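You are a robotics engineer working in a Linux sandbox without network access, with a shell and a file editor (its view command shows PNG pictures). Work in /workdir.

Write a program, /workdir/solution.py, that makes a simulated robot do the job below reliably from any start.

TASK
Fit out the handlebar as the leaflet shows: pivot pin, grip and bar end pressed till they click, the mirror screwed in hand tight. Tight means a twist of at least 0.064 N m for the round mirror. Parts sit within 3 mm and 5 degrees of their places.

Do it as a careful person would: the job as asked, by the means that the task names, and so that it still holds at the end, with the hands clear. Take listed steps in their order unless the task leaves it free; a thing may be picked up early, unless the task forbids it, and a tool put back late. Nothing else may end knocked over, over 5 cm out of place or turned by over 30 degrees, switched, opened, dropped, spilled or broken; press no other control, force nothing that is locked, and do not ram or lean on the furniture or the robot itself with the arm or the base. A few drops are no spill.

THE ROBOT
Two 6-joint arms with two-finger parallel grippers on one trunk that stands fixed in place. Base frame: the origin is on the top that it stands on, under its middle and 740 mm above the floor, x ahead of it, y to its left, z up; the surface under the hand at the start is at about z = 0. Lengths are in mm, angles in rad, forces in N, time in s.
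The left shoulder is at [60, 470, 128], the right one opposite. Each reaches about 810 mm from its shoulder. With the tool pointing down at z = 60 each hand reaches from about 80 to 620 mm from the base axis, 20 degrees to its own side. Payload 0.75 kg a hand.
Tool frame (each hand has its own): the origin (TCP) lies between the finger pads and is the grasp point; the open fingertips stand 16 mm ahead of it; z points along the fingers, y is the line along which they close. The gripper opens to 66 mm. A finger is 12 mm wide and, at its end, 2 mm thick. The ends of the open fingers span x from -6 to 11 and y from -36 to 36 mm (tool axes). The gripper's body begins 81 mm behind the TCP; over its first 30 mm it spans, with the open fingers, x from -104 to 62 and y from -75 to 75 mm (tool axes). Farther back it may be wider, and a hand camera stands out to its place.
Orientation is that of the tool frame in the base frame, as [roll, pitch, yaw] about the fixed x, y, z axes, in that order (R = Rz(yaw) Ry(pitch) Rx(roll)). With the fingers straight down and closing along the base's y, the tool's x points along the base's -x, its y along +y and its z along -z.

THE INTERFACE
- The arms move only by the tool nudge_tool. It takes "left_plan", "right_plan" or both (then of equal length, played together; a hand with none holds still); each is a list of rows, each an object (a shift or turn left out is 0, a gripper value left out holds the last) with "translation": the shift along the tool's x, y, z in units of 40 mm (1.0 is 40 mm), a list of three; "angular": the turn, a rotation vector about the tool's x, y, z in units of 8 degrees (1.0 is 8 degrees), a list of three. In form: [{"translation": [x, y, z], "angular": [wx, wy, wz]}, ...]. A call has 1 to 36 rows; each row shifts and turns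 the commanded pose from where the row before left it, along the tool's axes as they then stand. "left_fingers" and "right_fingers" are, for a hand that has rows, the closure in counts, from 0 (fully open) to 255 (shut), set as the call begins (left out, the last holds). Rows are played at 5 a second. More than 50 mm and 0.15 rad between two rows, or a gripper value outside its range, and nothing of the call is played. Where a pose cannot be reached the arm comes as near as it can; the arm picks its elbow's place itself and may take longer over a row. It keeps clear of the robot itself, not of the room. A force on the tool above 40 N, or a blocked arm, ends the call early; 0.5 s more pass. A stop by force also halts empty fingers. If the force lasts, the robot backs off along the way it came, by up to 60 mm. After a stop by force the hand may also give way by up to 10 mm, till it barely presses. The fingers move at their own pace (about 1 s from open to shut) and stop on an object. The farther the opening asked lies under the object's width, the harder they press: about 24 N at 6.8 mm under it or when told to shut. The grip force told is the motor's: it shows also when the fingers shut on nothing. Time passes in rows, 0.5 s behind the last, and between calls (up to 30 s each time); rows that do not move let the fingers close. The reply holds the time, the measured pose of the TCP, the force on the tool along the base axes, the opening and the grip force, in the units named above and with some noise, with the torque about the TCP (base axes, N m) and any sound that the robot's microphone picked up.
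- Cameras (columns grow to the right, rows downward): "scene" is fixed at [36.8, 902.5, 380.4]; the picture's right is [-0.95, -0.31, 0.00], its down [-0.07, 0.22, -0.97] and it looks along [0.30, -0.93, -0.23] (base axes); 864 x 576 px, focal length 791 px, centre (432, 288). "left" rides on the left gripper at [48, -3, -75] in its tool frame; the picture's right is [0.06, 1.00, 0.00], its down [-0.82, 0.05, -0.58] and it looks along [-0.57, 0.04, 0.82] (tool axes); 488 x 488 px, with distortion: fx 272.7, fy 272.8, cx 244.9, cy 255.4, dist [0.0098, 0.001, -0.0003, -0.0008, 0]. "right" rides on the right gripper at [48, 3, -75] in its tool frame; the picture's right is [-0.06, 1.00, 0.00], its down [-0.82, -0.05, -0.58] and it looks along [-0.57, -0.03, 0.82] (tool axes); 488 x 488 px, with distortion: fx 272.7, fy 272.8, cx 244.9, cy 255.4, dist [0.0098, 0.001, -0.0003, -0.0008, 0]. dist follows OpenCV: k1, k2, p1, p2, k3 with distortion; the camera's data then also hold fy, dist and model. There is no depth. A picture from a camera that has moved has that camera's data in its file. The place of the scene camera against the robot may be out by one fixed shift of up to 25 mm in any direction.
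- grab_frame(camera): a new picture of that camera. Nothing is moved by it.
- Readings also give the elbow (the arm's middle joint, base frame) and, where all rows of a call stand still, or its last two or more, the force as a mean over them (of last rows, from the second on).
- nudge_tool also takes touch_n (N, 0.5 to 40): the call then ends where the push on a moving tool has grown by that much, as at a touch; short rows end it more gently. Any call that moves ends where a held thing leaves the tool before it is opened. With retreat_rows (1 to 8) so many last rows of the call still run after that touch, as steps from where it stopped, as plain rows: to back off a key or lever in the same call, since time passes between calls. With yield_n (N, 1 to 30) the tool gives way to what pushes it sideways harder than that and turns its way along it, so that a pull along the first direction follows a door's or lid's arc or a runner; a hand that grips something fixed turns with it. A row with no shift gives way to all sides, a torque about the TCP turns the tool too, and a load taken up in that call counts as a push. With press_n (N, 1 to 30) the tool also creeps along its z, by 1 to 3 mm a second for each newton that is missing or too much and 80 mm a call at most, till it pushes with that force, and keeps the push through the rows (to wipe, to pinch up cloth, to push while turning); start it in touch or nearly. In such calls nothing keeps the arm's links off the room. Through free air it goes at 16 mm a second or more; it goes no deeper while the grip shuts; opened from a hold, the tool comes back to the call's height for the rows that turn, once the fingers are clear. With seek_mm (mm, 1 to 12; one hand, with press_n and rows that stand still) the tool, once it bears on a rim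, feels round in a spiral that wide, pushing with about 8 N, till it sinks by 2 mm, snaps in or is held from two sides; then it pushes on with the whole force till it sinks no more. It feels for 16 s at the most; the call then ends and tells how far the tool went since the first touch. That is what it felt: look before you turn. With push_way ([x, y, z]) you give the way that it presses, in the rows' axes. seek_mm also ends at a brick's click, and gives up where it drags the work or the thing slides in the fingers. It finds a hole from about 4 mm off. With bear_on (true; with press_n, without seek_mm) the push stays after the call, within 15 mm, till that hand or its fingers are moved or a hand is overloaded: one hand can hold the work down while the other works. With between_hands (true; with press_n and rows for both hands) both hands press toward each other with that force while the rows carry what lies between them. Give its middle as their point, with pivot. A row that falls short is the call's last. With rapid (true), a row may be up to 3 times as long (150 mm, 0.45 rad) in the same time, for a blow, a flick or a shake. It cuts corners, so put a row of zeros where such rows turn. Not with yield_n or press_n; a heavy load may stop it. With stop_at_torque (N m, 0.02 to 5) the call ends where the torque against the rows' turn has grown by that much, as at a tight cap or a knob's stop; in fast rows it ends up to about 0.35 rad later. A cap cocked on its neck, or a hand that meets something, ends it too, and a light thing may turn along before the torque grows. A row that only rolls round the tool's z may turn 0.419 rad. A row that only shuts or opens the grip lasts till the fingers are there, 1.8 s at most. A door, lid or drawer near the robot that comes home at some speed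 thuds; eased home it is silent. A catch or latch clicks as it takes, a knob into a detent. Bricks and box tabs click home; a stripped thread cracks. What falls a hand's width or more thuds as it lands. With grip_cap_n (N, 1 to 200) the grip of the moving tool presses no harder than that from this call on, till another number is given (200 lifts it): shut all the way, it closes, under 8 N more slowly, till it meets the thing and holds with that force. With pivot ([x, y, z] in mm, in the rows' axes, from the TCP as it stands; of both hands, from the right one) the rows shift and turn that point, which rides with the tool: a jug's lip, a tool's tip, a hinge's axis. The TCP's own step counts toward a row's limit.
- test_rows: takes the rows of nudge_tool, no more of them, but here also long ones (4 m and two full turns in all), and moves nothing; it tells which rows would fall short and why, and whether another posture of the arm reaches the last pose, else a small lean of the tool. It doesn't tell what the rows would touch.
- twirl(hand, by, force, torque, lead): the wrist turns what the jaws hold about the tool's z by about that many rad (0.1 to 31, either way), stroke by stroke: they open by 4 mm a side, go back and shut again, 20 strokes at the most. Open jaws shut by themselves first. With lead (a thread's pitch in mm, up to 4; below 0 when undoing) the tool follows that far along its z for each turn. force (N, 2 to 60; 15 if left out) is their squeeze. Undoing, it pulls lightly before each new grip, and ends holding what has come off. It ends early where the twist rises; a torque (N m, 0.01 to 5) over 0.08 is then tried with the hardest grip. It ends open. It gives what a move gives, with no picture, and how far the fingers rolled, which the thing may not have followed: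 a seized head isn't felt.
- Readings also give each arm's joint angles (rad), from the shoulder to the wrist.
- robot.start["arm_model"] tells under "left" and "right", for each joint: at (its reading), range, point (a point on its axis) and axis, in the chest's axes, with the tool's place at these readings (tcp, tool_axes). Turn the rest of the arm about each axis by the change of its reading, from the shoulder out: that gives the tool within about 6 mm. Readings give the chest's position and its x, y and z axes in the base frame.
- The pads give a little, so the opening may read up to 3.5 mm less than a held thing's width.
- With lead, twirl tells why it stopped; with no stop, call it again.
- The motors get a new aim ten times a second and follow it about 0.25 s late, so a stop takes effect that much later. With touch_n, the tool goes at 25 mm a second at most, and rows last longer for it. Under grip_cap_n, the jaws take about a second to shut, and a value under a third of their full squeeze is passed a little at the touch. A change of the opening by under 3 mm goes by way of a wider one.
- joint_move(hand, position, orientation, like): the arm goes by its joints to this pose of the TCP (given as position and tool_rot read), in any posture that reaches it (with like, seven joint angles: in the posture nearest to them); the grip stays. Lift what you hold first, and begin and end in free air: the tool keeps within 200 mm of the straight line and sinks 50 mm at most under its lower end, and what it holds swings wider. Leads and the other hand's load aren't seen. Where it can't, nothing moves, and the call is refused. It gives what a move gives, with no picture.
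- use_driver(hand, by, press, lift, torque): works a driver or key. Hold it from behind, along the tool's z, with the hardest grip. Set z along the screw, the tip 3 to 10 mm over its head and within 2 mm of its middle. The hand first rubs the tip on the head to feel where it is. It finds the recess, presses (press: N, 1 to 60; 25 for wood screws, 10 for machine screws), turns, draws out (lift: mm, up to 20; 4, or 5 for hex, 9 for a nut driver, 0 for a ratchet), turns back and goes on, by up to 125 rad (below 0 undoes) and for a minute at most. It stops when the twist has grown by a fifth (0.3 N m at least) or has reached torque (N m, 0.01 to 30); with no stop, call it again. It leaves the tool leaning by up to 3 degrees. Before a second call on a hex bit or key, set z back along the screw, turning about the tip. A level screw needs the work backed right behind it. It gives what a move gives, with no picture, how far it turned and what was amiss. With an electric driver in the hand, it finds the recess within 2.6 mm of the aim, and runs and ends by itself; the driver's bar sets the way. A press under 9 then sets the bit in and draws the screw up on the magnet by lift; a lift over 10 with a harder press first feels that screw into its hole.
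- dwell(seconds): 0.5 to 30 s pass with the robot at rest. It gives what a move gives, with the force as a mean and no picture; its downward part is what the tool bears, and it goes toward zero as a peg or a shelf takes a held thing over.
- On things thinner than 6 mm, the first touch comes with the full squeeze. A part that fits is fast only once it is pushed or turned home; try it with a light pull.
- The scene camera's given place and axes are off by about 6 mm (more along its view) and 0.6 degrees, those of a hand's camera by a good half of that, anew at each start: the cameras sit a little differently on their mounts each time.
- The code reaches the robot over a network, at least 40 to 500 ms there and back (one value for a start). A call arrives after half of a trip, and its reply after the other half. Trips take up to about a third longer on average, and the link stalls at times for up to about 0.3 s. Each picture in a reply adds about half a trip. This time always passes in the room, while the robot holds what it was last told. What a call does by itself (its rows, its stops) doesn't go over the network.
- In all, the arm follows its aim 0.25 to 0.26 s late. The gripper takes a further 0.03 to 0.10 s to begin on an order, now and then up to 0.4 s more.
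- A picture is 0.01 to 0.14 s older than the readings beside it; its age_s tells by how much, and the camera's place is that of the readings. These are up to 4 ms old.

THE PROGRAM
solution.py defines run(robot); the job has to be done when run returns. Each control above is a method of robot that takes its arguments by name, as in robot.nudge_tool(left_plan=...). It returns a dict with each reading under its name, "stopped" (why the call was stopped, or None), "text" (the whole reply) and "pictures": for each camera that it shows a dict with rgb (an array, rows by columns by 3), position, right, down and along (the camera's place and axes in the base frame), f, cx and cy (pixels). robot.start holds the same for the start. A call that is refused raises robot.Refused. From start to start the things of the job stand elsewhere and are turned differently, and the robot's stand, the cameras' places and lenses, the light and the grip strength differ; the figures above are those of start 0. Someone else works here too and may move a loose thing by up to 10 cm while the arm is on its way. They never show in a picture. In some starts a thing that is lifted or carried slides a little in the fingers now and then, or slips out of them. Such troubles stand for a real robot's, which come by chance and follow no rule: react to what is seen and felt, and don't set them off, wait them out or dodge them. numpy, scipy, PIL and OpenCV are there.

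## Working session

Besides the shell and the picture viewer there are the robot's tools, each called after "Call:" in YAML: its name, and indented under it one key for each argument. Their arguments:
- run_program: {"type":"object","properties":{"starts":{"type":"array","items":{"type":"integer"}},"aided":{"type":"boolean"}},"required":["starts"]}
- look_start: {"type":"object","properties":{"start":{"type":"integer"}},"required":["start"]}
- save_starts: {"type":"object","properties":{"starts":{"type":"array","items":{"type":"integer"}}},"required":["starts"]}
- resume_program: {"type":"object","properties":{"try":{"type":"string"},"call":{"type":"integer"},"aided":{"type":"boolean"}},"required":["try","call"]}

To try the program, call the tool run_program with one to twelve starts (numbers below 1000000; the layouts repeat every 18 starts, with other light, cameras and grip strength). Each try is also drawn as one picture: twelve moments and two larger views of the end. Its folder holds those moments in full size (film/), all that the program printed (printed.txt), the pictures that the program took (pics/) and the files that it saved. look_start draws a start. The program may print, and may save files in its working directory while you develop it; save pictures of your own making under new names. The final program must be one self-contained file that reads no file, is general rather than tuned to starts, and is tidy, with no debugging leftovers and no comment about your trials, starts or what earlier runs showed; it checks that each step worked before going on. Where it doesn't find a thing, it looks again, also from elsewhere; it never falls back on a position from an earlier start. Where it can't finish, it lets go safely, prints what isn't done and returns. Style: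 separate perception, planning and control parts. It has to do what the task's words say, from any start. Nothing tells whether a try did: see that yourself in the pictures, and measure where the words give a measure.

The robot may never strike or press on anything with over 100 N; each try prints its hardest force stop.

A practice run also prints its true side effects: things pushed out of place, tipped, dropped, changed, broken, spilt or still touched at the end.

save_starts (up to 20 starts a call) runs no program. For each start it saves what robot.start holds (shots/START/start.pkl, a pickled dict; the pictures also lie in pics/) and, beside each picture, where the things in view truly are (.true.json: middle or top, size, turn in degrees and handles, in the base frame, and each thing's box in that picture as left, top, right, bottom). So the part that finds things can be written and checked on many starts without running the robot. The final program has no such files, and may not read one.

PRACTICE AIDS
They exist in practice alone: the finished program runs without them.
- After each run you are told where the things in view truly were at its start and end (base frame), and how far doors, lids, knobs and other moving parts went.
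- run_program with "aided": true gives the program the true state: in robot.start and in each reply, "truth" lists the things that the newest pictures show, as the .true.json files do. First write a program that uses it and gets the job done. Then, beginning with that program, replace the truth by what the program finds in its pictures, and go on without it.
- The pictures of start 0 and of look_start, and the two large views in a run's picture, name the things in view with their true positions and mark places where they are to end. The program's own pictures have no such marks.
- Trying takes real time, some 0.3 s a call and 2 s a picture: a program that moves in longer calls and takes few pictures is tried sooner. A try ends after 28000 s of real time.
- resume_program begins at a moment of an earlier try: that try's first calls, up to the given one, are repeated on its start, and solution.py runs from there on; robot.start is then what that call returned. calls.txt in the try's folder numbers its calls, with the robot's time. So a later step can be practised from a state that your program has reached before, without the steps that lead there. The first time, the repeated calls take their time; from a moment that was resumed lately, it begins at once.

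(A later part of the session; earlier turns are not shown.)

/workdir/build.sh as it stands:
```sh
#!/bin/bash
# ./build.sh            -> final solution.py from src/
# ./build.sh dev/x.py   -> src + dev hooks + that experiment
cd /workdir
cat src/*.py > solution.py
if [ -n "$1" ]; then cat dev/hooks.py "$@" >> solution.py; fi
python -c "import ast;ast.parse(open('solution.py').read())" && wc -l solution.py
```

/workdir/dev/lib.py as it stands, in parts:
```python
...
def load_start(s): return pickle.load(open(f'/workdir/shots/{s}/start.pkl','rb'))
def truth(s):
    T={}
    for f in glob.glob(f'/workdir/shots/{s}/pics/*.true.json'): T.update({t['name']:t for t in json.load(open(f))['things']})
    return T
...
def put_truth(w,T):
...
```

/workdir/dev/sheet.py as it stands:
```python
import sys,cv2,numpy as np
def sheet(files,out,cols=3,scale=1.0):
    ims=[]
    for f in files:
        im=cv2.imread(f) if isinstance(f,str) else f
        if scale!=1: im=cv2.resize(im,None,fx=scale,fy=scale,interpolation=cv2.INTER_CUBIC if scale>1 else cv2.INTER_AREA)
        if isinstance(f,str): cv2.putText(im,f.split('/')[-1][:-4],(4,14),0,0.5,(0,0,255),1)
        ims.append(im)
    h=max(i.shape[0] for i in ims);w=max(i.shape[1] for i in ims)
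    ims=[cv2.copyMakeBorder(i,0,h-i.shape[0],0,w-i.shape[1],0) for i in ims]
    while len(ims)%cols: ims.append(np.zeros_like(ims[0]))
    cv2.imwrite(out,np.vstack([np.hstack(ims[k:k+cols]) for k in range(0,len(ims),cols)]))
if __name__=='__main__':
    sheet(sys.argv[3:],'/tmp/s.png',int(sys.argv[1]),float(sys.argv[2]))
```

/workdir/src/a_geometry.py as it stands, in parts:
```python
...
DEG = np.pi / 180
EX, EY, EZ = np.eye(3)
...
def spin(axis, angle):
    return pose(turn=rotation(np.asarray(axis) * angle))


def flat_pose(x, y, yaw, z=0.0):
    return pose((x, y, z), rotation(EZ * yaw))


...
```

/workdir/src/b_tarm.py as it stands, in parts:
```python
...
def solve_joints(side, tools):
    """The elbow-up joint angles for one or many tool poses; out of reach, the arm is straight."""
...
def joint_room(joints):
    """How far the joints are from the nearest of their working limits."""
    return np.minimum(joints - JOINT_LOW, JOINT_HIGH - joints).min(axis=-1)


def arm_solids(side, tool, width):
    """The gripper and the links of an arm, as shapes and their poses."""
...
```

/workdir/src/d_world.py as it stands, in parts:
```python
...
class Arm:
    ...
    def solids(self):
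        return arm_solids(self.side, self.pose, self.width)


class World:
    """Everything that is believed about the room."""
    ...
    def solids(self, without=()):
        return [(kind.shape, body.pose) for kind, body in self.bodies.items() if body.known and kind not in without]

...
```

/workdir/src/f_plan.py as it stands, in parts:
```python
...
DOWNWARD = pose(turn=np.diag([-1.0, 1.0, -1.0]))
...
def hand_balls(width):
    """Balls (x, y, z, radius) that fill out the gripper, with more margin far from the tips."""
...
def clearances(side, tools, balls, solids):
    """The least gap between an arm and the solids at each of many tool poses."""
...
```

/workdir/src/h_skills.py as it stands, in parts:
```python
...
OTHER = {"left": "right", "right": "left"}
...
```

```bash
cd /workdir && cat src/d_world.py src/f_plan.py
```

```text
# ======================================================================================
# Perception: one Kalman filter for the poses of all things and the errors of both arms
# ======================================================================================

STANDING = (0.05, 0.02)     # height (mm) and tilt (degrees) of what stands flat on the table
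GOOD_SUPPORT = 0.5


def flat_spread(across, yaw_deg):
    return spread([across, across, STANDING[0]], [STANDING[1], STANDING[1], yaw_deg])


def reading_pose(reply, side):
    return pose(reply[side + "_position"], Rotation.from_euler("xyz", reply[side + "_tool_rot"]).as_matrix())


class Body:
    """A thing whose pose is estimated: in the base frame, on another body or in a hand."""

    def __init__(self, kind, cells):
        self.kind, self.cells = kind, cells
        self.parent = self.local = None

    @property
    def known(self):
        return self.local is not None

    @property
    def pose(self):
        return self.local if self.parent is None else self.parent.pose @ self.local

    def sensitivity(self, size):
        """How the pose, in its own axes, follows the filter's state."""
        rows = np.zeros((6, size)) if self.parent is None else carrier(self.local) @ self.parent.sensitivity(size)
        rows[:, self.cells] += np.eye(6)
        return rows

    def correct(self, change):
        if self.known:
            self.local = self.local @ step_pose(change[self.cells])


class Arm:
    """An arm's readings, and a linear model of where its tool truly is.

    The last six terms are what the model leaves over near the posture of the latest picture.
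    """
    TERMS = 36
    REMAINDER = np.diag([0.9, 0.9, 0.9, 0.004, 0.004, 0.004])
    REMAINDER_RANGE = 0.6

    def __init__(self, side, cells, start):
        self.side, self.cells, self.terms = side, cells, np.zeros(self.TERMS)
        self.anchor = np.zeros(6)
        self.take(start)
        picture = start["pictures"][side]
        axes = Rotation.from_matrix(np.c_[picture["right"], picture["down"], picture["along"]])
        self.mount = inverse(self.reading) @ pose(picture["position"], axes.as_matrix())
        self.mount_support = 0.0
        self.balance = colour_balance(picture)

    def take(self, reply):
        self.reading = reading_pose(reply, self.side)
        self.joints = solve_joints(self.side, self.reading)
        self.width = reply[self.side + "_gripper_width"]
        self.force = np.array(reply[self.side + "_wrist_force"])
        self.torque = np.array(reply[self.side + "_torque"])
        self._model = self.model(self.reading)

    def nearness(self, joints):
        return np.exp(-np.linalg.norm(joints - self.anchor) / self.REMAINDER_RANGE)

    def model(self, reading):
        """Shift and turn of the tool (base axes) for each term: offsets, sag, gains, mounting."""
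        joints, turn, position = solve_joints(self.side, reading), reading[:3, :3], reading[:3, 3]
        motion = jacobian(self.side, joints)
        weight = jacobian(self.side, joints, position - 110 * turn[:, 2])[2]
        travel = joints - (-np.sign(SHOULDERS[self.side][1]), 0.4, 1.2, 0, 1.4, 0)
        return np.hstack([motion * 0.03, motion * weight * 1e-4, motion * travel * 0.02,
                          carrier(pose(position - (300, 0, 100))) * (3, 3, 3, 0.02, 0.02, 0.02),
                          np.kron(np.eye(2), turn) * (1, 1, 1, 0.01, 0.01, 0.01),
                          self.REMAINDER * self.nearness(joints)])

    @property
    def pose(self):
        error = self._model @ self.terms
        return pose(self.reading[:3, 3] + error[:3], rotation(error[3:]) @ self.reading[:3, :3])

    def reading_for(self, tool):
        """What the arm has to read for its tool to be truly at a pose."""
        reading = tool
        for _ in range(4):
            error = self.model(reading) @ self.terms
            reading = pose(tool[:3, 3] - error[:3], rotation(-error[3:]) @ tool[:3, :3])
        return reading

    def sensitivity(self, size):
        rows = np.zeros((6, size))
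        rows[:, self.cells] = np.kron(np.eye(2), self.pose[:3, :3].T) @ self._model
        return rows

    def correct(self, change):
        self.terms = self.terms + change[self.cells]

    def move_anchor(self, covariance):
        """Lets the remainder fade by the way that the arm has come since the last picture."""
        kept = self.nearness(self.joints)
        cells = np.arange(self.cells.stop - 6, self.cells.stop)
        self.terms[-6:] *= kept
        covariance[cells] *= kept
        covariance[:, cells] *= kept
        covariance[cells, cells] += 1 - kept ** 2
        self.anchor = self.joints
        self._model = self.model(self.reading)

    def find_mount(self, picture):
        """Sets the camera's place on the hand by the outline of the open fingers."""
        view = View(picture, self.mount, balance=self.balance)
        fit = fit_pose(gripper_shape(round(self.width)), view, np.eye(4), spread(3, 0.25))
        if fit.support > self.mount_support + 0.1:
            self.mount, self.mount_support = inverse(fit.pose) @ self.mount, fit.support

    def solids(self):
        return arm_solids(self.side, self.pose, self.width)


class World:
    """Everything that is believed about the room."""

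    def __init__(self, start):
        self.arms = {side: Arm(side, slice(i * Arm.TERMS, (i + 1) * Arm.TERMS), start)
                     for i, side in enumerate(SHOULDERS)}
        first = 2 * Arm.TERMS
        kinds = (STUB, LEVER_BOARD, GRIP_BOARD, LEAFLET, STAND) + PARTS
        self.bodies = {kind: Body(kind, slice(first + 6 * i, first + 6 * i + 6)) for i, kind in enumerate(kinds)}
        self.covariance = np.eye(first + 6 * len(kinds))
        self.put(STAND, np.eye(4), flat_spread(1, 1))
        for side, arm in self.arms.items():
            arm.find_mount(start["pictures"][side])

    def __getitem__(self, kind):
        return self.bodies[kind]

    def put(self, kind, where, covariance, parent=None):
        """Starts a body's estimate anew at a pose in the base frame."""
        body = self[kind]
        body.parent, body.local = parent, where if parent is None else inverse(parent.pose) @ where
        self.covariance[body.cells] = self.covariance[:, body.cells] = 0
        self.covariance[body.cells, body.cells] = covariance

    def forget(self, kind):
        self[kind].parent = self[kind].local = None

    def loosen(self, kind, covariance):
        """Allows for a body having moved."""
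        cells = self[kind].cells
        self.covariance[cells, cells] += covariance

    def solids(self, without=()):
        return [(kind.shape, body.pose) for kind, body in self.bodies.items() if body.known and kind not in without]

    def view(self, side, picture):
        for arm in self.arms.values():
            arm.move_anchor(self.covariance)
        arm = self.arms[side]
        return self.aim(View(picture, None, balance=arm.balance), side)

    def aim(self, view, side, kind=None):
        """Gives a view the newest estimate of its camera and of all that may hide a thing."""
        arm = self.arms[side]
        view.camera = arm.pose @ arm.mount
        view.covers = self.solids((kind, STAND, LEAFLET)) + [solid for each in self.arms.values()
                                                             for solid in each.solids()]
        return view

    def doubt(self, side, kind):
        """How a body's pose, as a camera sees it, follows the state, and its covariance."""
        arm, body, size = self.arms[side], self[kind], len(self.covariance)
        rows = body.sensitivity(size) - carrier(inverse(arm.pose) @ body.pose) @ arm.sensitivity(size)
        middle = shift(*np.mean([piece.centre for piece in kind.shape], axis=0))
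        sight = place(inverse(body.pose @ middle), place(arm.pose, arm.mount[:3, 3]))
        blur = spread(0.0005 * np.linalg.norm(sight), 0.08)
        blur[:3, :3] += 0.002 ** 2 * np.outer(sight, sight)
        return rows, rows @ self.covariance @ rows.T + carried(blur, inverse(middle))

    def observe(self, view, side, kind, least=GOOD_SUPPORT):
        """Fits a known body to a view; a fit that the picture bears out updates the filter."""
        rows, expected = self.doubt(side, kind)
        guess = self[kind].pose
        fit = best_fit(kind.shape, self.aim(view, side, kind), guess, expected)
        if fit.support >= least:
            gain = self.covariance @ rows.T @ np.linalg.inv(expected)
            change = gain @ step_between(guess, fit.pose)
            self.covariance -= gain @ (expected - fit.covariance) @ gain.T
            self.covariance = (self.covariance + self.covariance.T) / 2
            for item in (*self.arms.values(), *self.bodies.values()):
                item.correct(change)
        return fit


# ======================================================================================
# Planning: clearances, paths, grasps and places to look from
# ======================================================================================

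FAR = 40.0              # gaps beyond this are all alike
TRANSIT_GAP = 16.0
DOWNWARD = pose(turn=np.diag([-1.0, 1.0, -1.0]))
PAD_X, TIP_Z = 3.5, 16.0
OPEN = 66
HOVER = 45.0


def edge_points(shape, spacing):
    """Points along the edges of a shape, thinned out to about one in each cell of that size."""
    points = [np.linspace(start, end, int(np.linalg.norm(end - start) / spacing) + 2)
              for piece in shape if piece.paint for start, end in piece.points[piece.ends]]
    points = np.vstack(points)
    return points[np.unique(np.floor(points / spacing), axis=0, return_index=True)[1]]


@functools.lru_cache(maxsize=None)
def hand_balls(width):
    """Balls (x, y, z, radius) that fill out the gripper, with more margin far from the tips."""
    finger = edge_points([piece for piece in gripper_shape(width) if piece.trust][1:], 5.0)
    side = [(*point, 0.04 * (TIP_Z - point[2])) for point in finger]
    side += [(x, width / 2 + 17, -62, 21) for x in (-11, 12)]
    side += [(x, y, -93, 24) for x in (-16, 16) for y in (15, 40, 62)]
    middle = [(48, 0, -86, 23), (-80, 0, -128, 41), (-45, 0, -135, 32), (0, 0, -140, 45), (0, 0, -195, 48)]
    return np.vstack([side, np.array(side) * (1, -1, 1, 1), middle])


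@functools.lru_cache(maxsize=None)
def part_points(kind):
    return edge_points(kind.shape, 8.0)


def with_part(balls, kind, in_hand):
    points = place(in_hand, part_points(kind))
    return np.vstack([balls, np.c_[points, np.zeros(len(points))]])


def gaps_to(solids, points, radii):
    """The gap between each ball and the nearest solid or the table."""
    gaps = np.minimum(points[:, 2] - radii, FAR)
    for shape, where in solids:
        low, high = np.min([piece.low for piece in shape], 0), np.max([piece.high for piece in shape], 0)
        local = place(inverse(where), points)
        near = np.flatnonzero(np.maximum(low - local, local - high).max(axis=1) - radii < gaps)
        local = local[near]
        for piece in shape if len(near) else ():
            bound = np.linalg.norm(local - np.clip(local, piece.low, piece.high), axis=1)
            close = bound - radii[near] < gaps[near]
            if piece.paint and close.any():
                depth, index = piece.depth(local[close]), near[close]
                distance = np.where(depth > 0, np.maximum(depth, bound[close]), depth)
                gaps[index] = np.minimum(gaps[index], distance - radii[index])
    return gaps


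def clearances(side, tools, balls, solids):
    """The least gap between an arm and the solids at each of many tool poses."""
    links = posture(side, solve_joints(side, tools))
    hand = balls[:, :3] @ tools[:, :3, :3].transpose(0, 2, 1) + tools[:, None, :3, 3]
    forearm = np.linspace(links.elbow, links.wrist, 7, axis=1)[:, :-1]
    radii = np.tile(np.r_[balls[:, 3], np.full(6, 50.0)], len(tools))
    return gaps_to(solids, np.concatenate([hand, forearm], axis=1).reshape(-1, 3), radii).reshape(len(tools), -1).min(1)


def strain(side, tools):
    """The cost of tool poses that lean far or lie near the joints' limits; infinite beyond them."""
    joints = solve_joints(side, tools)
    room = joint_room(joints)
    lean = np.arccos(np.clip(-tools[..., 2, 2], -1, 1))
    cost = lean ** 2 + 0.15 * joints[..., 3] ** 2 + 0.01 * joints[..., 5] ** 2 + 4 * np.maximum(0.25 - room, 0)
    return np.where(room > 0, cost, np.inf)


def choose(side, options, costs, balls, solids, least=0.5, ample=10.0):
    """The index and the cost of the best option, each a series of tool poses, or None."""
    costs = costs + strain(side, options).max(axis=1)
    order = np.argsort(costs)[:np.isfinite(costs).sum()]
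    best = None
    for first in range(0, len(order), 16):
        batch = order[first:first + 16]
        if best and costs[batch[0]] >= best[1]:
            break
        gaps = clearances(side, options[batch].reshape(-1, 4, 4), balls, solids).reshape(len(batch), -1).min(1)
        totals = np.where(gaps >= least, costs[batch] + np.maximum(1 - gaps / ample, 0) ** 2, np.inf)
        if np.isfinite(totals.min()) and (not best or totals.min() < best[1]):
            best = batch[totals.argmin()], totals.min()
    return best


def distance_between(first, second):
    step = step_between(first, second)
    return np.linalg.norm(step[:3]) + 150 * np.linalg.norm(step[3:])


def straight_path(start, goal, spacing=12.0):
    count = int(distance_between(start, goal) / spacing) + 1
    return np.array([blend(start, goal, share) for share in np.arange(1, count + 1) / count])


def joint_path(side, start, goal, spacing=15.0):
    first, last = solve_joints(side, np.array([start, goal]))
    count = int(np.abs(last - first) @ (450, 450, 400, 200, 200, 130) / spacing / 1.5) + 1
    return posture(side, np.linspace(first, last, count + 1)[1:]).tool


def plan_path(side, start, goal, balls, solids):
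    """A free path as a list of tool poses: straight if that will do, else up, over and down."""
    def free(path, gap):
        reached = joint_room(solve_joints(side, path)).min() > -0.12
        return reached and all(clearances(side, path[i::4], balls, solids).min(initial=FAR) >= gap
                               for i in range(min(4, len(path))))

    def exits(end, gap):
        ways = [shift(z=height) @ end for height in (40, 90, 150)] + [end @ shift(z=-back) for back in (50, 110)]
        return [end] * int(gap >= TRANSIT_GAP - 4) + [
            way for way in ways if free(way[None], TRANSIT_GAP) and free(straight_path(end, way), min(gap, 12) - 1.5)]

    ends = clearances(side, np.array([start, goal]), balls, solids)
    if distance_between(start, goal) < 90 and free(straight_path(start, goal), min(*ends, 8) - 1):
        return list(straight_path(start, goal))
    pairs = sorted(itertools.product(exits(start, ends[0]), exits(goal, ends[1])),
                   key=lambda pair: distance_between(start, pair[0]) + distance_between(pair[1], goal))
    random = np.random.default_rng(0)
    bows = [(0, -0.3 * k, -0.1 * k, 0, 0, 0) for k in range(3)] + list(
        random.normal((0, -0.4, 0, 0, 0, 0), (0.4, 0.3, 0.3, 0.3, 0.3, 0.5), (25, 6)))
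    for bow, (first, last) in itertools.product(bows, pairs):
        middle = solve_joints(side, np.array([first, last])).mean(axis=0) + bow
        via = posture(side, np.clip(middle, JOINT_LOW, JOINT_HIGH)).tool
        over = np.vstack([joint_path(side, first, via), joint_path(side, via, last)])
        if free(over, TRANSIT_GAP - 5):
            return [*straight_path(start, first), *over, *straight_path(last, goal)]
    return None


@dataclass
class Hold:
    """A way to hold a part: the tool's pose in the part's frame, and the opening on the way in."""
    tool: np.ndarray
    cost: float
    width: float
    opening: float


def pinch(point, turn, overlap, pad=PAD_X):
    """The tool pose whose pads meet at a point, with the fingertips reaching some way past it."""
    return shift(*point) @ turn @ shift(-pad, 0, overlap - TIP_Z)


def pinches(points, overlap, width, tilts, best_tilt, flip_cost, turn=DOWNWARD, pad=PAD_X):
    """Holds at points, with the wrist tilted toward the part's +x; unflipped, the camera is there too."""
    return [Hold(pinch(point, spin(EY, tilt * DEG) @ turn @ spin(EZ, np.pi * (1 - flip)), overlap, pad),
                 0.15 * rank + ((tilt - best_tilt) / 40) ** 2 + flip * flip_cost, width, min(width + spare, OPEN))
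            for rank, point in enumerate(points) for tilt in tilts for flip in (0, 1) for spare in (18,)]


def holds(kind):
    if kind is LEVER:
        return [hold for roll in (0, -20, 20) for hold in pinches(
            [(62, 22.5, 0), (78, 22.4, 0), (98, 20.7, 0)], 4, 8.5, (-30, -15, 0, 15, 30), 0, 0,
            spin(EX, roll * DEG) @ DOWNWARD)]
    if kind is PIN:
        return pinches([(0, 0, 10.7)], 4.5, 12.8, (-55, -45, -30, -15, 0, 15, 30, 45, 55), 15, np.inf)
    if kind is RING:
        return pinches([(0, 0, 0)], 5, 36, (-30, -15, 0, 12, 24, 36, 50, 65), 24, 1.5, pad=2)
    if kind is TUBE:
        return pinches([(5, 0, 0), (-10, 0, 0), (18, 0, 0)], 7, 27, (-30, -15, 0, 15, 30), 10, 1)
    if kind is GRIP:
        return pinches([(5, 0, 0), (-10, 0, 0), (18, 0, 0)], 8, 34.2, (-30, -15, 0, 15, 30), 10, 1)
    if kind is PLUG:
        return pinches([(15, 0, 0)], 5.5, 30.8, (-30, -15, 0, 15, 30, 45, 60), 15, 1)
    return pinches([(0, 0, 145)], 6, 16, (0,), 0, 0)


def rolls(kind, count=24):
    """Turns of a part about its axis that leave it as it is."""
    return np.array([spin(kind.axis, angle) for angle in np.arange(count if kind.round else 1) * 2 * np.pi / count])


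def vantages(target, distances, lowest=25):
    """Camera poses that look at a point from all round, with the point above the fingers in the picture."""
    cameras = []
    for distance, height, bearing in itertools.product(distances, range(lowest, 90, 12), range(0, 360, 20)):
        sight = -rotation(EZ * bearing * DEG) @ rotation(-EY * height * DEG) @ EX
        across = unit(np.cross(EZ, sight))
        upright = pose(target - distance * sight, np.c_[across, np.cross(sight, across), sight])
        cameras += [upright @ spin(EZ, roll * DEG) @ spin(EX, -14 * DEG) for roll in range(0, 360, 45)]
    return np.array(cameras)


def plan_vantage(arm, points, distances, solids, covers, height=55, unlike=()):
    """A tool pose from which the camera sees the points, from about that height and from a new side."""
    target = points.mean(axis=0)
    cameras = vantages(target, distances, min(height, 25))
    tools = cameras @ inverse(arm.mount)
    reached = np.isfinite(strain(arm.side, tools))
    eyes, tools = cameras[reached, :3, 3], tools[reached]
    ranges = np.linalg.norm(eyes - target, axis=1)
    ways = (eyes - target) / ranges[:, None]
    costs = ((np.arcsin(ways[:, 2]) / DEG - height) / 30) ** 2 + (ranges / distances[0] - 1) * 1.5
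    costs += 0.15 * np.abs(solve_joints(arm.side, tools) - arm.joints) @ (1, 1, 1, 0.5, 0.5, 0.5)
    costs += sum(3 * (ways @ unit(eye - target)) ** 4 for eye in unlike)
    places, index = np.unique(eyes.round(1), axis=0, return_inverse=True)
    costs += 5 * np.array([hidden_from(eye, points, covers).mean() for eye in places])[index.ravel()]
    best = choose(arm.side, tools[:, None], costs, hand_balls(OPEN), solids, TRANSIT_GAP, 30)
    return best and tools[best[0]]


def plan_mating(side, kind, seat, in_hand, distances, width, solids):
    """The roll of a held part that lets it go to its seat from those distances, and the cost."""
    ends = seat @ rolls(kind)
    options = np.stack([ends @ shift(*kind.axis * distance) @ inverse(in_hand) for distance in distances], axis=1)
    best = choose(side, options, np.zeros(len(ends)), hand_balls(round(width)), solids, least=-0.5, ample=4)
    return best and (ends[best[0]], best[1])


def plan_pick(side, kind, where, seat, distances, solids, seat_solids):
    """The best hold with which a part can be both taken and fitted, and the part's pose rolled to suit."""
    best = (np.inf, None)
    for hold in sorted(holds(kind), key=lambda hold: hold.cost):
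        if hold.cost >= best[0]:
            break
        poses = where @ rolls(kind, 36)
        options = np.stack([poses @ hold.tool @ shift(z=-back) for back in (0, 12, HOVER)], axis=1)
        taken = choose(side, options, np.zeros(len(poses)), hand_balls(round(hold.opening)), solids, 0.3, 3)
        if taken and hold.cost + taken[1] < best[0]:
            fitted = plan_mating(side, kind, seat, inverse(hold.tool), distances, hold.width + 8, seat_solids)
            if fitted and hold.cost + taken[1] + fitted[1] < best[0]:
                best = hold.cost + taken[1] + fitted[1], (hold, poses[taken[0]])
    return best[1]


def tool_for(kind, target, in_hand, near):
    """The tool pose that puts a held part on a target; a round one is rolled to keep the tool as it is."""
    if kind.round:
        now = (near @ in_hand)[:3, :3]
        target = pose(target[:3, 3], turn_between(now @ kind.axis, target[:3, :3] @ kind.axis) @ now)
    return target @ inverse(in_hand)


def stub_holds(end):
    """Holds on the stub's post or on its bar, for sliding it over the mat."""
    if end == "post":
        return pinches([(-121, 0, 84)], 4, 39.4, (-40, -25, -10, 5), -15, 0)
    return [hold for roll in (0, -20, 20, -40, 40) for hold in pinches(
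        [(55, 0, BAR_Z)], 9, 22, (-5, 10, 25, 40), 15, 0, spin(EX, roll * DEG) @ DOWNWARD)]


def plan_two_holds(path, solids):
    """For each hand a hold with which the two can slide the stub along a path, or None."""
    path = np.array(path)[np.linspace(0, len(path) - 1, 5).round().astype(int)]
    best = (np.inf, None)
    for sides in itertools.permutations(SHOULDERS):
        chosen, total, others = {}, 0, []
        for side, end in zip(sides, ("post", "bar")):
            options = stub_holds(end)
            tools = np.array([[path[0] @ hold.tool @ shift(z=-HOVER), *(path @ hold.tool)] for hold in options])
            costs = np.array([hold.cost for hold in options])
            for step, other in enumerate(others):
                costs[clearances(side, tools[:, step], hand_balls(OPEN), other) < 6] = np.inf
            costs[clearances(side, tools[:, 1], hand_balls(OPEN), [(STUB.shape, path[0])]) < 2] = np.inf
            found = choose(side, tools, costs, hand_balls(OPEN), solids, 8, 25)
            if not found:
                break
            chosen[side], total = options[found[0]], total + found[1]
            others = [arm_solids(side, tool, OPEN) for tool in tools[found[0]]]
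        else:
            best = min(best, (total, chosen), key=lambda option: option[0])
    return best[1]
```

```bash
cd /workdir && cat src/g_control.py src/h_skills.py dev/hooks.py dev/x1.py
```

```text
# ======================================================================================
# Control
# ======================================================================================

STIFFNESS = np.array([200.0, 150, 200, 30, 50, 10]) * 1000      # N mm / rad, for each joint
LANDING = 0.002                                                 # scatter of a joint that stick-slips to rest
MAX_ROWS = 36


class Setback(Exception):
    """Something did not go as meant; the step is to be looked at and tried again."""


def dead_band(side, joints):
    """The middle and the half width of the commands, less the reading, at which each joint stays put."""
    links = posture(side, joints)
    drop = jacobian(side, joints, links.tool[:3, 3] - 110 * links.tool[:3, 2])[2]
    elbow = UPPER_ARM * np.sin(joints[1] + ELBOW_OFFSET)
    upper = np.array([2.6, 1.8 - 0.019 * elbow, 0, 1.9, 3.2, 2.3])
    lower = np.array([-2.6, -25.6 + 0.015 * drop[1] - 0.072 * elbow, -12.7, -1.9, -3.6, -1.4])
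    return ((upper + lower) / 2 + drop * (0, 0, 0, 0.083, 0.047, 0)) / 1000, (upper - lower) / 2000


class Hand:
    """Moves one arm's tool to true poses, making up for sag and for the joints' friction."""

    def __init__(self, rig, side):
        self.rig, self.side, self.arm = rig, side, rig.world.arms[side]
        self.command, self.command_known = self.arm.reading, False
        self.lean = np.zeros(6)         # where in its dead band each joint's command stands, -1 to 1
        self.trim = np.zeros(6)

    @property
    def pose(self):
        return self.arm.pose

    def joints_for(self, tool):
        return solve_joints(self.side, self.arm.reading_for(tool))

    def aim(self, joints, force=(0, 0, 0)):
        """The command that brings the joints to these readings and pushes with a force there."""
        middle, half = dead_band(self.side, joints)
        push = jacobian(self.side, joints)[:3].T @ force / STIFFNESS
        return posture(self.side, joints + middle + self.trim + self.lean * half + push).tool

    def aims_along(self, path, force=(0, 0, 0)):
        aims, before = [], self.arm.joints
        for tool in path:
            joints = self.joints_for(tool)
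            self.lean = np.clip(self.lean + (joints - before) / LANDING, -1, 1)
            aims.append(self.aim(joints, force))
            before = joints
        return aims

    def rows(self, aims):
        """Relative rows that lead the command through these poses."""
        rows = []
        for aim in aims:
            step = step_between(self.command, aim)
            count = int(max(np.linalg.norm(step[:3]) / 48, np.linalg.norm(step[3:]) / 0.145)) + 1
            poses = [blend(self.command, aim, i / count) for i in range(count + 1)]
            for step in map(step_between, poses, poses[1:]):
                rows.append({"translation": (step[:3] / 40).tolist(), "angular": (step[3:] / (8 * DEG)).tolist()})
            self.command = aim
        return rows

    def lose_command(self):
        self.command, self.command_known = self.arm.reading, False
        self.lean[:] = 0

    def fix_command(self):
        """Rows are relative, so after a stop the command is set to a known pose again, in free air."""
        if not self.command_known:
            self.lean[:] = 0
            self.command, self.command_known = self.aim(self.arm.joints), True
            self.rig.call("joint_move", hand=self.side, position=self.command[:3, 3].tolist(),
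                          orientation=Rotation.from_matrix(self.command[:3, :3]).as_euler("xyz").tolist(),
                          like=list(self.rig.reply[self.side + "_joint angles"]))

    def rest(self, joints):
        """The command in the middle of the dead band, at which the arm neither creeps nor presses."""
        self.lean[:] = 0
        return self.aim(joints)

    def follow(self, path, pace=32.0, force=None, **options):
        """Runs along true poses, so many mm a row. With a force, it is still pushing at the end."""
        path = paced([self.pose, *path], pace)
        aims = self.aims_along(path, np.zeros(3) if force is None else force)
        aims.append(aims[-1])
        if force is None:
            aims.append(self.rest(self.joints_for(path[-1])))
        self.rig.play({self: aims}, **options)

    def line(self, goal, pace=12.0, **options):
        self.follow(straight_path(self.pose, goal, pace / 2), pace, **options)

    def relax(self):
        self.rig.play({self: [self.rest(self.arm.joints)]})

    def settle(self, goal, point=None, within=0.5, turn=0.5 * DEG, tries=8):
        """Brings a point on the tool to its goal in free air, by short pulses of the fewest joints."""
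        point = goal[:3, 3] if point is None else point
        weights = np.r_[np.ones(3) / within, np.ones(3) / turn]
        for _ in range(tries):
            wanted = self.joints_for(goal) - self.arm.joints
            effect = jacobian(self.side, self.arm.joints, point - goal[:3, 3] + self.arm.reading[:3, 3])
            effect *= weights[:, None]
            if np.abs(effect @ wanted).max() < 1:
                return True
            change = cheapest_change(effect, wanted)
            target = self.arm.joints + change
            self.lean = np.sign(change)
            self.rig.play({self: [self.aim(target)] * 2 + [self.rest(target)]})
            self.trim += np.clip(0.25 * (target - self.arm.joints), -0.001, 0.001) * (change != 0)
        return False

    def grip(self, width, **options):
        counts = int(np.clip(round(255 * (1 - width / OPEN)), 0, 255))
        self.rig.play({self: [self.command]}, **{self.side + "_fingers": counts}, **options)


def cheapest_change(effect, wanted):
    """The joint steps that leave the least error, given that each joint that moves lands with scatter."""
    best, miss = (np.inf, None), effect @ wanted
    for moved in itertools.product((False, True), repeat=6):
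        moved, change = np.array(moved), np.zeros(6)
        if moved.any():
            change[moved] = np.linalg.lstsq(effect[:, moved], miss, rcond=None)[0]
            cost = np.sum((effect @ change - miss) ** 2) + LANDING ** 2 * np.sum(effect[:, moved] ** 2)
            best = min(best, (cost, change), key=lambda option: option[0])
    return best[1]


def paced(path, pace):
    """Poses about a pace apart along a path, closer together where it starts and ends."""
    steps = np.array(list(map(step_between, path, path[1:])))
    lengths = np.maximum(np.linalg.norm(steps[:, :3], axis=1), 200 * np.linalg.norm(steps[:, 3:], axis=1)) + 1e-6
    marks = np.cumsum(lengths)
    count = int(marks[-1] / pace) + 1
    shares = np.r_[0.5, np.ones(count - 1), 0.5] if count > 1 else np.ones(1)
    at = np.cumsum(shares) / shares.sum() * marks[-1]
    index = np.minimum(np.searchsorted(marks, at), len(marks) - 1)
    return [path[i] @ step_pose(steps[i] * (1 - (marks[i] - mark) / lengths[i])) for i, mark in zip(index, at)]


class Rig:
    """The link to the robot. Every reply goes to the world's estimate."""

    def __init__(self, robot):
        self.robot, self.reply = robot, robot.start
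        self.world = World(robot.start)
        self.hands = {side: Hand(self, side) for side in SHOULDERS}
        self.heard = ""

    def call(self, control, **arguments):
        try:
            self.reply = getattr(self.robot, control)(**arguments)
        except self.robot.Refused as refusal:
            for hand in self.hands.values():
                hand.lose_command()
            raise Setback(f"the robot refused a move ({refusal})") from refusal
        for arm in self.world.arms.values():
            arm.take(self.reply)
        self.heard += " ".join(line for line in self.reply["text"].splitlines() if "sound" in line or "heard" in line)
        return self.reply

    def play(self, aims, **options):
        """Leads the commands of one hand or both through their poses."""
        plans = {hand: hand.rows(poses) for hand, poses in aims.items()}
        count = max(map(len, plans.values()))
        for first in range(0, count, MAX_ROWS):
            rows = {hand.side + "_plan": (plan + [{"translation": [0, 0, 0]}] * count)[first:min(first + MAX_ROWS, count)]
                    for hand, plan in plans.items()}
            reply = self.call("nudge_tool", **rows, **options)
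            if reply["stopped"] or "out of reach" in reply["text"]:
                for hand in plans:
                    hand.lose_command()
                raise Setback(f"a move ended early ({reply['stopped'] or 'out of reach'})")

    def pictures(self, *sides):
        """New views, taken with the arms at rest and freshly read."""
        self.call("dwell", seconds=0.5)
        taken = [self.robot.grab_frame(camera=side)["pictures"][side] for side in sides]
        return [self.world.view(side, picture) for side, picture in zip(sides, taken)]


# ======================================================================================
# Skills: looking, moving, taking and sliding
# ======================================================================================

FIXTURES = (STUB, LEVER_BOARD, GRIP_BOARD)
OTHER = {"left": "right", "right": "left"}
# How far from its seat each part first meets the stub, and where on the part that happens.
MOUTHS = {LEVER: (21.7, (2.5, -9.8, 0)), PIN: (20.9, (0, 0, -16.5)), RING: (126.3, (-2.5, 0, 0)),
          TUBE: (121.3, (-59.5, 0, 0)), GRIP: (114.0, (-59, 0, 0)), PLUG: (29.7, (-28, 0, 0)),
          MIRROR: (10.0, (0, 0, 0))}
STAGING = 22.0


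def parking(side):
    sign = np.sign(SHOULDERS[side][1])
    return flat_pose(250, 370 * sign, -0.5 * sign, 270) @ DOWNWARD


class Skills:
    def __init__(self, robot):
        self.rig = Rig(robot)
        self.world, self.hands = self.rig.world, self.rig.hands

    # ---- looking ---------------------------------------------------------------------

    def look(self, sides, *kinds):
        """Takes pictures and refits the fixtures and these things; gives the best support of each."""
        views = dict(zip(sides, self.rig.pictures(*sides)))
        supports = {}
        for kind in FIXTURES + kinds:
            fits = [self.world.observe(view, side, kind) for side, view in views.items() if self.world[kind].known]
            supports[kind] = max((fit.support for fit in fits), default=0)
        return supports

    def go_to_see(self, side, points, distances, without=(), **options):
        """Takes a hand's camera to where it sees the points; False if there is no such place."""
        covers = self.world.solids(without) + self.world.arms[OTHER[side]].solids()
        goal = plan_vantage(self.world.arms[side], points, distances, self.obstacles(side), covers, **options)
        if goal is not None:
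            self.travel(side, goal)
        return goal is not None

    def eye(self, side):
        arm = self.world.arms[side]
        return place(arm.pose, arm.mount[:3, 3])

    # ---- moving ----------------------------------------------------------------------

    def held(self, side):
        return [kind for kind in PARTS if self.world[kind].parent is self.world.arms[side]]

    def obstacles(self, side, *without):
        return self.world.solids((*without, *self.held(side))) + self.world.arms[OTHER[side]].solids()

    def travel(self, side, goal, *without):
        hand = self.hands[side]
        balls = hand_balls(round(hand.arm.width))
        for kind in self.held(side):
            balls = with_part(balls, kind, self.world[kind].local)
        path = plan_path(side, hand.pose, goal, balls, self.obstacles(side, *without))
        if path is None:
            raise Setback(f"no free way for the {side} hand")
        hand.fix_command()
        hand.follow(path)

    def park(self, side):
        if distance_between(self.hands[side].pose, parking(side)) > 30:
            self.travel(side, parking(side))

    # ---- taking and letting go -------------------------------------------------------

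    def seat(self, kind):
        return self.world[STUB].pose @ kind.seat

    def way_in(self, kind):
        return 0, MOUTHS[kind][0], MOUTHS[kind][0] + STAGING

    def seat_obstacles(self, kind):
        return [(part.shape, self.world[part].pose) for part in (STUB, LEVER_BOARD, GRIP_BOARD, LEAFLET, STAND, *PARTS)
                if part is not kind and self.world[part].known]

    def take(self, side, kind):
        hand, body = self.hands[side], self.world[kind]
        plan = plan_pick(side, kind, body.pose, self.seat(kind), self.way_in(kind),
                         self.obstacles(side, kind), self.seat_obstacles(kind))
        if plan is None:
            raise Setback(f"no way to take the {kind.name}")
        hold, rolled = plan
        roll = inverse(body.pose) @ rolled
        self.travel(side, rolled @ hold.tool @ shift(z=-HOVER))
        if self.look([side], kind)[kind] < GOOD_SUPPORT:
            raise Setback(f"the {kind.name} is not where it was")
        hand.grip(hold.opening)
        goal = body.pose @ roll @ hold.tool
        hand.line(goal @ shift(z=-14))
        hand.settle(goal @ shift(z=-14), within=1.2, turn=DEG, tries=3)
        hand.line(goal, pace=6)
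        hand.settle(goal, within=0.8, turn=DEG, tries=4)
        hand.grip(0)
        if abs(hand.arm.width - hold.width + 1.5) > 3.5:
            raise Setback(f"the fingers missed the {kind.name}")
        pads = shift(PAD_X, 0, 10)
        slip = step_between(goal @ pads, hand.pose @ pads) * (1, 0, 1, kind is LEVER, 1, 0)
        in_hand = inverse(hold.tool @ pads @ step_pose(slip) @ inverse(pads))
        self.world.put(kind, hand.pose @ in_hand, carried(spread([1.2, 0.4, 1.2], [2, 2, 1]), inverse(pads) @ in_hand),
                       hand.arm)
        hand.line(shift(z=35) @ hand.pose, pace=8)

    # ---- sliding the stub ------------------------------------------------------------

    def slide_stub(self, path, chosen):
        """Slides the stub along a path of poses with both hands."""
        stub = self.world[STUB]
        for side, hold in chosen.items():
            self.travel(side, stub.pose @ hold.tool @ shift(z=-HOVER))
        self.look(list(chosen))
        for side, hold in chosen.items():
            self.hands[side].line(stub.pose @ hold.tool)
            self.hands[side].settle(stub.pose @ hold.tool, within=1.5, turn=1.5 * DEG, tries=2)
        for side, hold in chosen.items():
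            self.hands[side].grip(0)
        aims = {}
        for side, hold in chosen.items():
            hand, tools = self.hands[side], np.array(path) @ hold.tool
            ways = np.gradient(tools[:, :3, 3], axis=0)
            aims[hand] = [hand.aims_along([tool], 0 * unit(way))[0] for tool, way in zip(tools, ways)]
        self.rig.play(aims)


# ---------------- development hooks (never part of the final program) ----------------
import os, pickle, time as _time, io
np.set_printoptions(suppress=True, linewidth=200, precision=2)
_LOG = open('log.txt', 'w'); _N = [0]; _T0 = _time.time(); _TRUTH = {}
def log(*a):
    print('[%d %ds]' % (_N[0], _time.time() - _T0), *a, file=_LOG, flush=True)
def say(*a):
    print('[%d]' % _N[0], *a); log(*a)
class _Robot:
    def __init__(s, robot): s._r = robot; s.start = robot.start; s.Refused = robot.Refused; _note(robot.start)
    def __getattr__(s, name):
        def f(**kw):
            r = getattr(s._r, name)(**kw); _N[0] += 1; _note(r)
            extra = [l for l in r['text'].splitlines() if l.split(':')[0] not in r and l.strip()] if name != 'grab_frame' else []
            if r.get('stopped') or extra or 'sound' in r: log('REPLY', name, r.get('stopped'), r.get('sound'), extra)
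            return r
        return f
def _note(r):
    for t in r.get('truth') or []: _TRUTH[t['name']] = t
_NAMES = {'handlebar stub': STUB, 'lever board': LEVER_BOARD, 'grip board': GRIP_BOARD}
def put_truth(w):
    T = _TRUTH
    for n, k in _NAMES.items():
        if n in T: w.put(k, flat_pose(*T[n]['centre'][:2], T[n]['yaw'] * DEG), flat_spread(1, .5))
    for k, (b, p) in HOLDERS.items():
        if w[b].known: w.put(k, w[b].pose @ p, spread(1, .7), w[b])
    if 'pivot pin' in T: w.put(PIN, shift(*T['pivot pin']['centre']), spread([2, 2, .7], .2))
    if 'brake lever' in T:
        t = T['brake lever']; w.put(LEVER, flat_pose(*t['centre'][:2], t['yaw'] * DEG, t['centre'][2]) @ shift(-73, -14, 0), spread([3, 3, 2], [2 + t['tilt'] * .7, 1.5 + t['tilt'] * .3, 1.5]))
    if 'handlebar leaflet' in T:
        t = T['handlebar leaflet']; w.put(LEAFLET, flat_pose(*t['centre'][:2], (t['yaw'] + 90) * DEG) @ shift(-96.5), flat_spread(3, 1))
def truth_of(*words):
    return [(t['name'], t['centre'], t.get('yaw'), t.get('tilt')) for n, t in _TRUTH.items() if any(w in n for w in words)]
os.makedirs('ov', exist_ok=True)
_view, _observe = World.view, World.observe
def _my_view(self, side, picture):
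    v = _view(self, side, picture); v.tag = '%03d_%s' % (_N[0], side[0]); v.picture = picture
    v.overlay = cv2.resize((255 * (np.clip(v.rgb[..., ::-1], 0, 255) / 255) ** .75).astype('uint8'), None, fx=2, fy=2, interpolation=cv2.INTER_CUBIC); v.k = 0
    cv2.imwrite('ov/%s.jpg' % v.tag, v.overlay); _dump(v, self, side)
    return v
def _dump(v, w, side):
    pickle.dump(dict(side=side, picture={k: x for k, x in v.picture.items() if k != 'rgb'}, balance=w.arms[side].balance, mount=w.arms[side].mount,
                     arms={s: (a.pose, a.width, a.reading) for s, a in w.arms.items()}, bodies={k.name: b.pose for k, b in w.bodies.items() if b.known}), open('ov/%s.pkl' % v.tag, 'wb'))
def _my_observe(self, view, side, kind, *a, **kw):
    rel = lambda: inverse(self.arms[side].pose) @ self[kind].pose
    before = rel(); fit = _observe(self, view, side, kind, *a, **kw)
    if fit.count:
        d = step_between(before, rel()); log('  see', view.tag, kind.name, 'sup %.2f n %d' % (fit.support, fit.count), 'moved', d[:3].round(1), (d[3:] / DEG).round(1))
        e = outline(kind.shape, fit.pose, (self.aim(view, side, kind), view)[1], 3.0) if 0 else None
        self.aim(view, side, kind); e = outline(kind.shape, self[kind].pose, view, 3.0)
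        colour = [(0, 255, 255), (255, 0, 255), (0, 255, 0), (0, 128, 255), (255, 255, 0)][view.k % 5] if fit.support >= GOOD_SUPPORT else (0, 0, 255); view.k += 1
        for u in (view.pixels(place(self[kind].pose, e.points)) + .5) * 2 - .5: cv2.circle(view.overlay, tuple(np.round(u * 16).astype(int)), 12, colour, -1, cv2.LINE_AA, 4)
        cv2.imwrite('ov/%s.jpg' % view.tag, view.overlay); _dump(view, self, side)
    return fit
World.view, World.observe = _my_view, _my_observe
class _P(pickle.Pickler):
    def persistent_id(s, o):
        if isinstance(o, Kind): return ('kind', o.name)
        if isinstance(o, _Robot): return ('robot', 0)
        if isinstance(o, type) and globals().get(o.__name__) is o: return ('class', o.__name__)
def checkpoint(job, name):
    with open('ck_%s.pkl' % name, 'wb') as f: _P(f).dump((_N[0], job, {k: v for k, v in _TRUTH.items()}))
    say('checkpoint', name)
def restore(robot, run, name):
    class U(pickle.Unpickler):
        def persistent_load(s, p):
            if p[0] == 'kind': return next(k for k in globals().values() if isinstance(k, Kind) and k.name == p[1])
            return robot if p[0] == 'robot' else globals()[p[1]]
    _N[0], job, T = U(open('/workdir/runs/%s/ck_%s.pkl' % (run, name), 'rb')).load(); _TRUTH.update(T)
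    for a in job.world.arms.values():
        was = a.reading; a.take(robot.start); log('restore diff', step_between(was, a.reading))
    return job
_settle = Hand.settle
def _my_settle(self, goal, point=None, *a, **kw):
    n = _N[0]; e0 = step_between(goal, self.pose); ok = _settle(self, goal, point, *a, **kw); e = step_between(goal, self.pose)
    log('  settle', self.side, ok, _N[0] - n, 'from', e0[:3].round(1), (e0[3:] / DEG).round(1), 'to', e[:3].round(1), (e[3:] / DEG).round(1), 'trim', (self.trim * 1e3).round(1)); return ok
Hand.settle = _my_settle
def survey(job):
    for side, s in (('left', 1), ('right', -1)):
        job.travel(side, flat_pose(300, 280 * s, -0.6 * s, 280) @ spin(EY, 20 * DEG) @ DOWNWARD)
    job.look(['left', 'right'])
    for side, s in (('left', 1), ('right', -1)):
        job.travel(side, flat_pose(250, 130 * s, -1.1 * s, 250) @ spin(EY, 10 * DEG) @ DOWNWARD)
    job.look(['left', 'right'], LEVER, PIN)
def run(robot):
    job = Skills(_Robot(robot)); w = job.world; put_truth(w)
    survey(job); checkpoint(job, 'survey')
    goal = flat_pose(250, -15, -90 * DEG); start = w[STUB].pose
    a, b = np.r_[start[:2, 3], yaw_of(start)], np.array([250, -15, -80 * DEG])
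    path = [flat_pose(*(a + (b - a) * t)) for t in np.linspace(0, 1, 16)]
    chosen = plan_two_holds(path, w.solids([STUB]))
    say({s: (h.tool[:3, 3], h.tool[:3, 2], h.tool[:3, 0]) for s, h in chosen.items()})
    try: job.slide_stub(path, chosen)
    except Setback as e: say(e)
    job.rig.call('dwell', seconds=1)
    for side, hand in job.hands.items():
        goal = path[-1] @ chosen[side].tool; q = hand.arm.joints
        say(side, 'lag', hand.pose[:3, 3] - goal[:3, 3], 'F', hand.arm.force, 'w', hand.arm.width, 'e', 1e3 * (solve_joints(side, hand.command) - q - dead_band(side, q)[0]), 'tau', jacobian(side, q).T @ np.r_[hand.arm.force / 1000, hand.arm.torque] * 1)
    job.rig.robot.grab_frame(camera='left'); say(truth_of('stub'))
    for hand in job.hands.values(): hand.relax()
    for hand in job.hands.values(): hand.grip(OPEN)
    for hand in job.hands.values(): hand.line(hand.pose @ shift(z=-HOVER))
    w.put(STUB, path[-1], flat_spread(12, 5)); job.look(['left', 'right']); say(truth_of('stub'), w[STUB].pose[:2, 3], yaw_of(w[STUB].pose) / DEG)
    for side in job.hands: job.park(side)
    checkpoint(job, 'slid')
```

```bash
cd /workdir && cat runs/009_start10/log.txt; cat runs/009_start10/calls.txt; ls runs/009_start10 runs/009_start10/ov; cat dev/lib.py; ls runs
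```

```text
[7 10s]   see 007_l handlebar stub sup 0.80 n 48 moved [ -8.2  -1.4 -12.8] [ 1.1  1.2 -1.3]
[7 10s]   see 007_r handlebar stub sup 0.69 n 94 moved [ -0.7 -10.2   3.3] [-1.6  2.2  1.6]
[7 11s]   see 007_l lever board sup 0.93 n 230 moved [-3.4  1.8  7.2] [ 0.   0.8 -0.6]
[7 11s]   see 007_r grip board sup 0.99 n 149 moved [ 1.6 -2.5  8.7] [-0.5 -2.1 -1. ]
1 2.2 s joint_move
2 5.2 s nudge_tool
3 6.4 s joint_move
4 8.9 s nudge_tool
5 10.3 s dwell
6 10.7 s grab_frame
7 11.2 s grab_frame
8 15.7 s nudge_tool
runs/009_start10:
calls.txt
film
film.png
log.txt
ov
pics
printed.txt
solution.py

runs/009_start10/ov:
007_l.jpg
007_l.pkl
007_r.jpg
007_r.pkl
import sys,pickle,json,time,glob; sys.path.insert(0,'/workdir/dev')
for _f in sorted(glob.glob('/workdir/src/*.py')): exec(compile(open(_f).read(),_f,'exec'))
from sheet import sheet
np.set_printoptions(suppress=True,linewidth=200,precision=2)
class NS:
    def __init__(s,P): s.__dict__.update(P)
def draw(view,items,scale=2,crop=None,gamma=.75):
    im=(255*(np.clip(view.rgb[...,::-1],0,255)/255)**gamma).astype('uint8')
    im=cv2.resize(im,None,fx=scale,fy=scale,interpolation=cv2.INTER_CUBIC); allp=[]
    for k,(shape,where) in enumerate(items):
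        e=outline(shape,where,view,3.0); px=view.pixels(place(where,e.points)); allp.append(px)
        for u in (px+.5)*scale-.5: cv2.circle(im,tuple(np.round(u*16).astype(int)),12,[(0,255,255),(255,0,255),(0,255,0),(0,128,255),(255,255,0)][k%5],-1,cv2.LINE_AA,4)
    if crop:
        px=np.vstack(allp); c=(px.min(0)+px.max(0))/2 if len(px) else np.array([244,244])
        if not np.isscalar(crop): c=view.pixels(np.array(crop[1],float)); crop=crop[0]
        a=np.clip(c-crop/2,0,view.size-crop).astype(int)*scale; im=im[a[1]:a[1]+crop*scale,a[0]:a[0]+crop*scale]
    return im
def load_start(s): return pickle.load(open(f'/workdir/shots/{s}/start.pkl','rb'))
def truth(s):
    T={}
    for f in glob.glob(f'/workdir/shots/{s}/pics/*.true.json'): T.update({t['name']:t for t in json.load(open(f))['things']})
    return T
def labels(view,items):
    """per-pixel name of the nearest piece's (kind,paint)"""
    ys,xs=np.mgrid[0:488,0:488]; rays=view.rays(np.c_[xs.ravel(),ys.ravel()]); eye=view.camera[:3,3]
    best=np.full(len(rays),1e9); lab=np.zeros(len(rays),int); names=[None]
    for name,shape,where in items:
        back=inverse(where); e=place(back,eye); R=rays@back[:3,:3].T; Rn=R/np.linalg.norm(R,axis=1)[:,None]
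        for pc in shape:
            c=pc.centre-e; near=np.flatnonzero(np.linalg.norm(c)**2-np.maximum(Rn@c,0)**2<pc.radius**2)
            st=pc.planes[:,:3]@e+pc.planes[:,3]; sl=R[near]@pc.planes[:,:3].T; cut=-st/np.where(abs(sl)<1e-9,1e-9,sl)
            en=np.where(sl<0,cut,0).max(1,initial=0); lv=np.where(sl>=0,cut,1e9).min(1,initial=1e9); hit=(en<lv)&(en<best[near])
            names.append((name,pc.paint)); best[near[hit]]=en[hit]; lab[near[hit]]=len(names)-1
    return lab.reshape(488,488),names
TN={'handlebar stub':STUB,'lever board':LEVER_BOARD,'grip board':GRIP_BOARD}
def put_truth(w,T):
    for n,k in TN.items():
        if n in T: w.put(k,flat_pose(*T[n]['centre'][:2],T[n]['yaw']*DEG),flat_spread(3,1))
    for k,(b,p) in HOLDERS.items():
        if w[b].known: w.put(k,w[b].pose@p,spread(1,.7),w[b])
    if 'pivot pin' in T: w.put(PIN,shift(*T['pivot pin']['centre']),spread([3,3,.7],.2))
    if 'brake lever' in T:
        t=T['brake lever']; w.put(LEVER,flat_pose(*t['centre'][:2],t['yaw']*DEG,t['centre'][2])@shift(-73,-14,0),spread([3,3,2],[2+t['tilt']*.7,1.5+t['tilt']*.3,1.5]))
    if 'handlebar leaflet' in T:
        t=T['handlebar leaflet']; w.put(LEAFLET,flat_pose(*t['centre'][:2],(t['yaw']+90)*DEG)@shift(-96.5),flat_spread(3,1))
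002_start0
003_start0
004_start10
005_start10
006_start0
007_start0
008_start0
008_start10
008_start28
009_start10
```

View /workdir/start0/pics/000_scene.png

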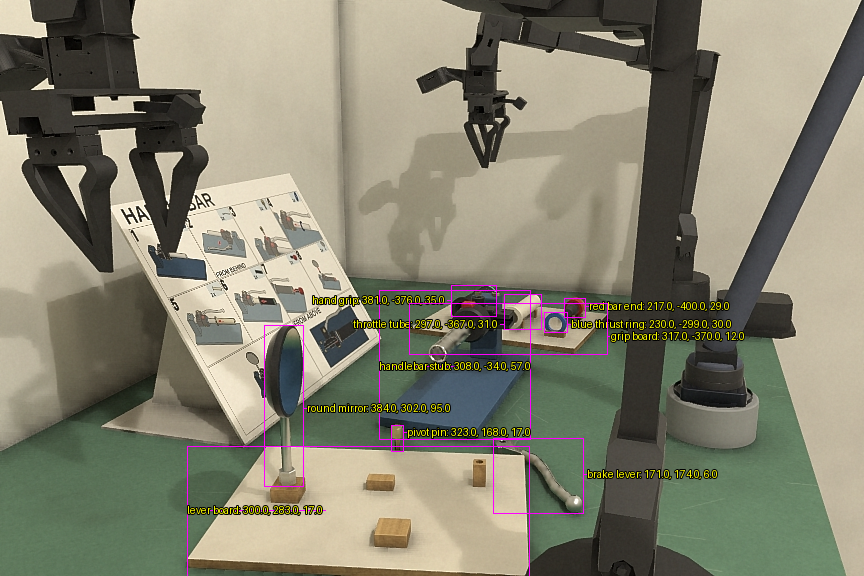

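```bash
cd /workdir && cat > /tmp/t1.py <<'EOF'
exec(open('/workdir/dev/lib.py').read())
S=load_start(10); w=World(S); put_truth(w,truth(10))
g={side:flat_pose(250,130*s,-1.1*s,250)@spin(EY,10*DEG)@DOWNWARD for side,s in (('left',1),('right',-1))}
for side in g:
    print(side, solve_joints(side,g[side]), joint_room(solve_joints(side,g[side])))
    print(clearances(side,g[side][None],hand_balls(66),w.solids()), clearances(side,g[side][None],hand_balls(66),arm_solids(OTHER[side],g[OTHER[side]],66)))
print(g['left'])
EOF
python /tmp/t1.py
```

```text
left [-1.06  0.23  1.2   0.01  1.88  0.04] 0.19982031472334727
[40.] [5.91]
right [ 1.06  0.23  1.2  -0.01  1.88 -0.04] 0.19982031472334727
[40.] [5.91]
[[ -0.45   0.89  -0.08 250.  ]
 [  0.88   0.45   0.15 130.  ]
 [  0.17   0.    -0.98 250.  ]
 [  0.     0.     0.     1.  ]]
```

```bash
cd /workdir && sed -i 's/flat_pose(250, 130 \* s, -1.1 \* s, 250)/flat_pose(260, 175 * s, -1.1 * s, 250)/' dev/x1.py && ./build.sh dev/x1.py
```

```text
1634 solution.py
```

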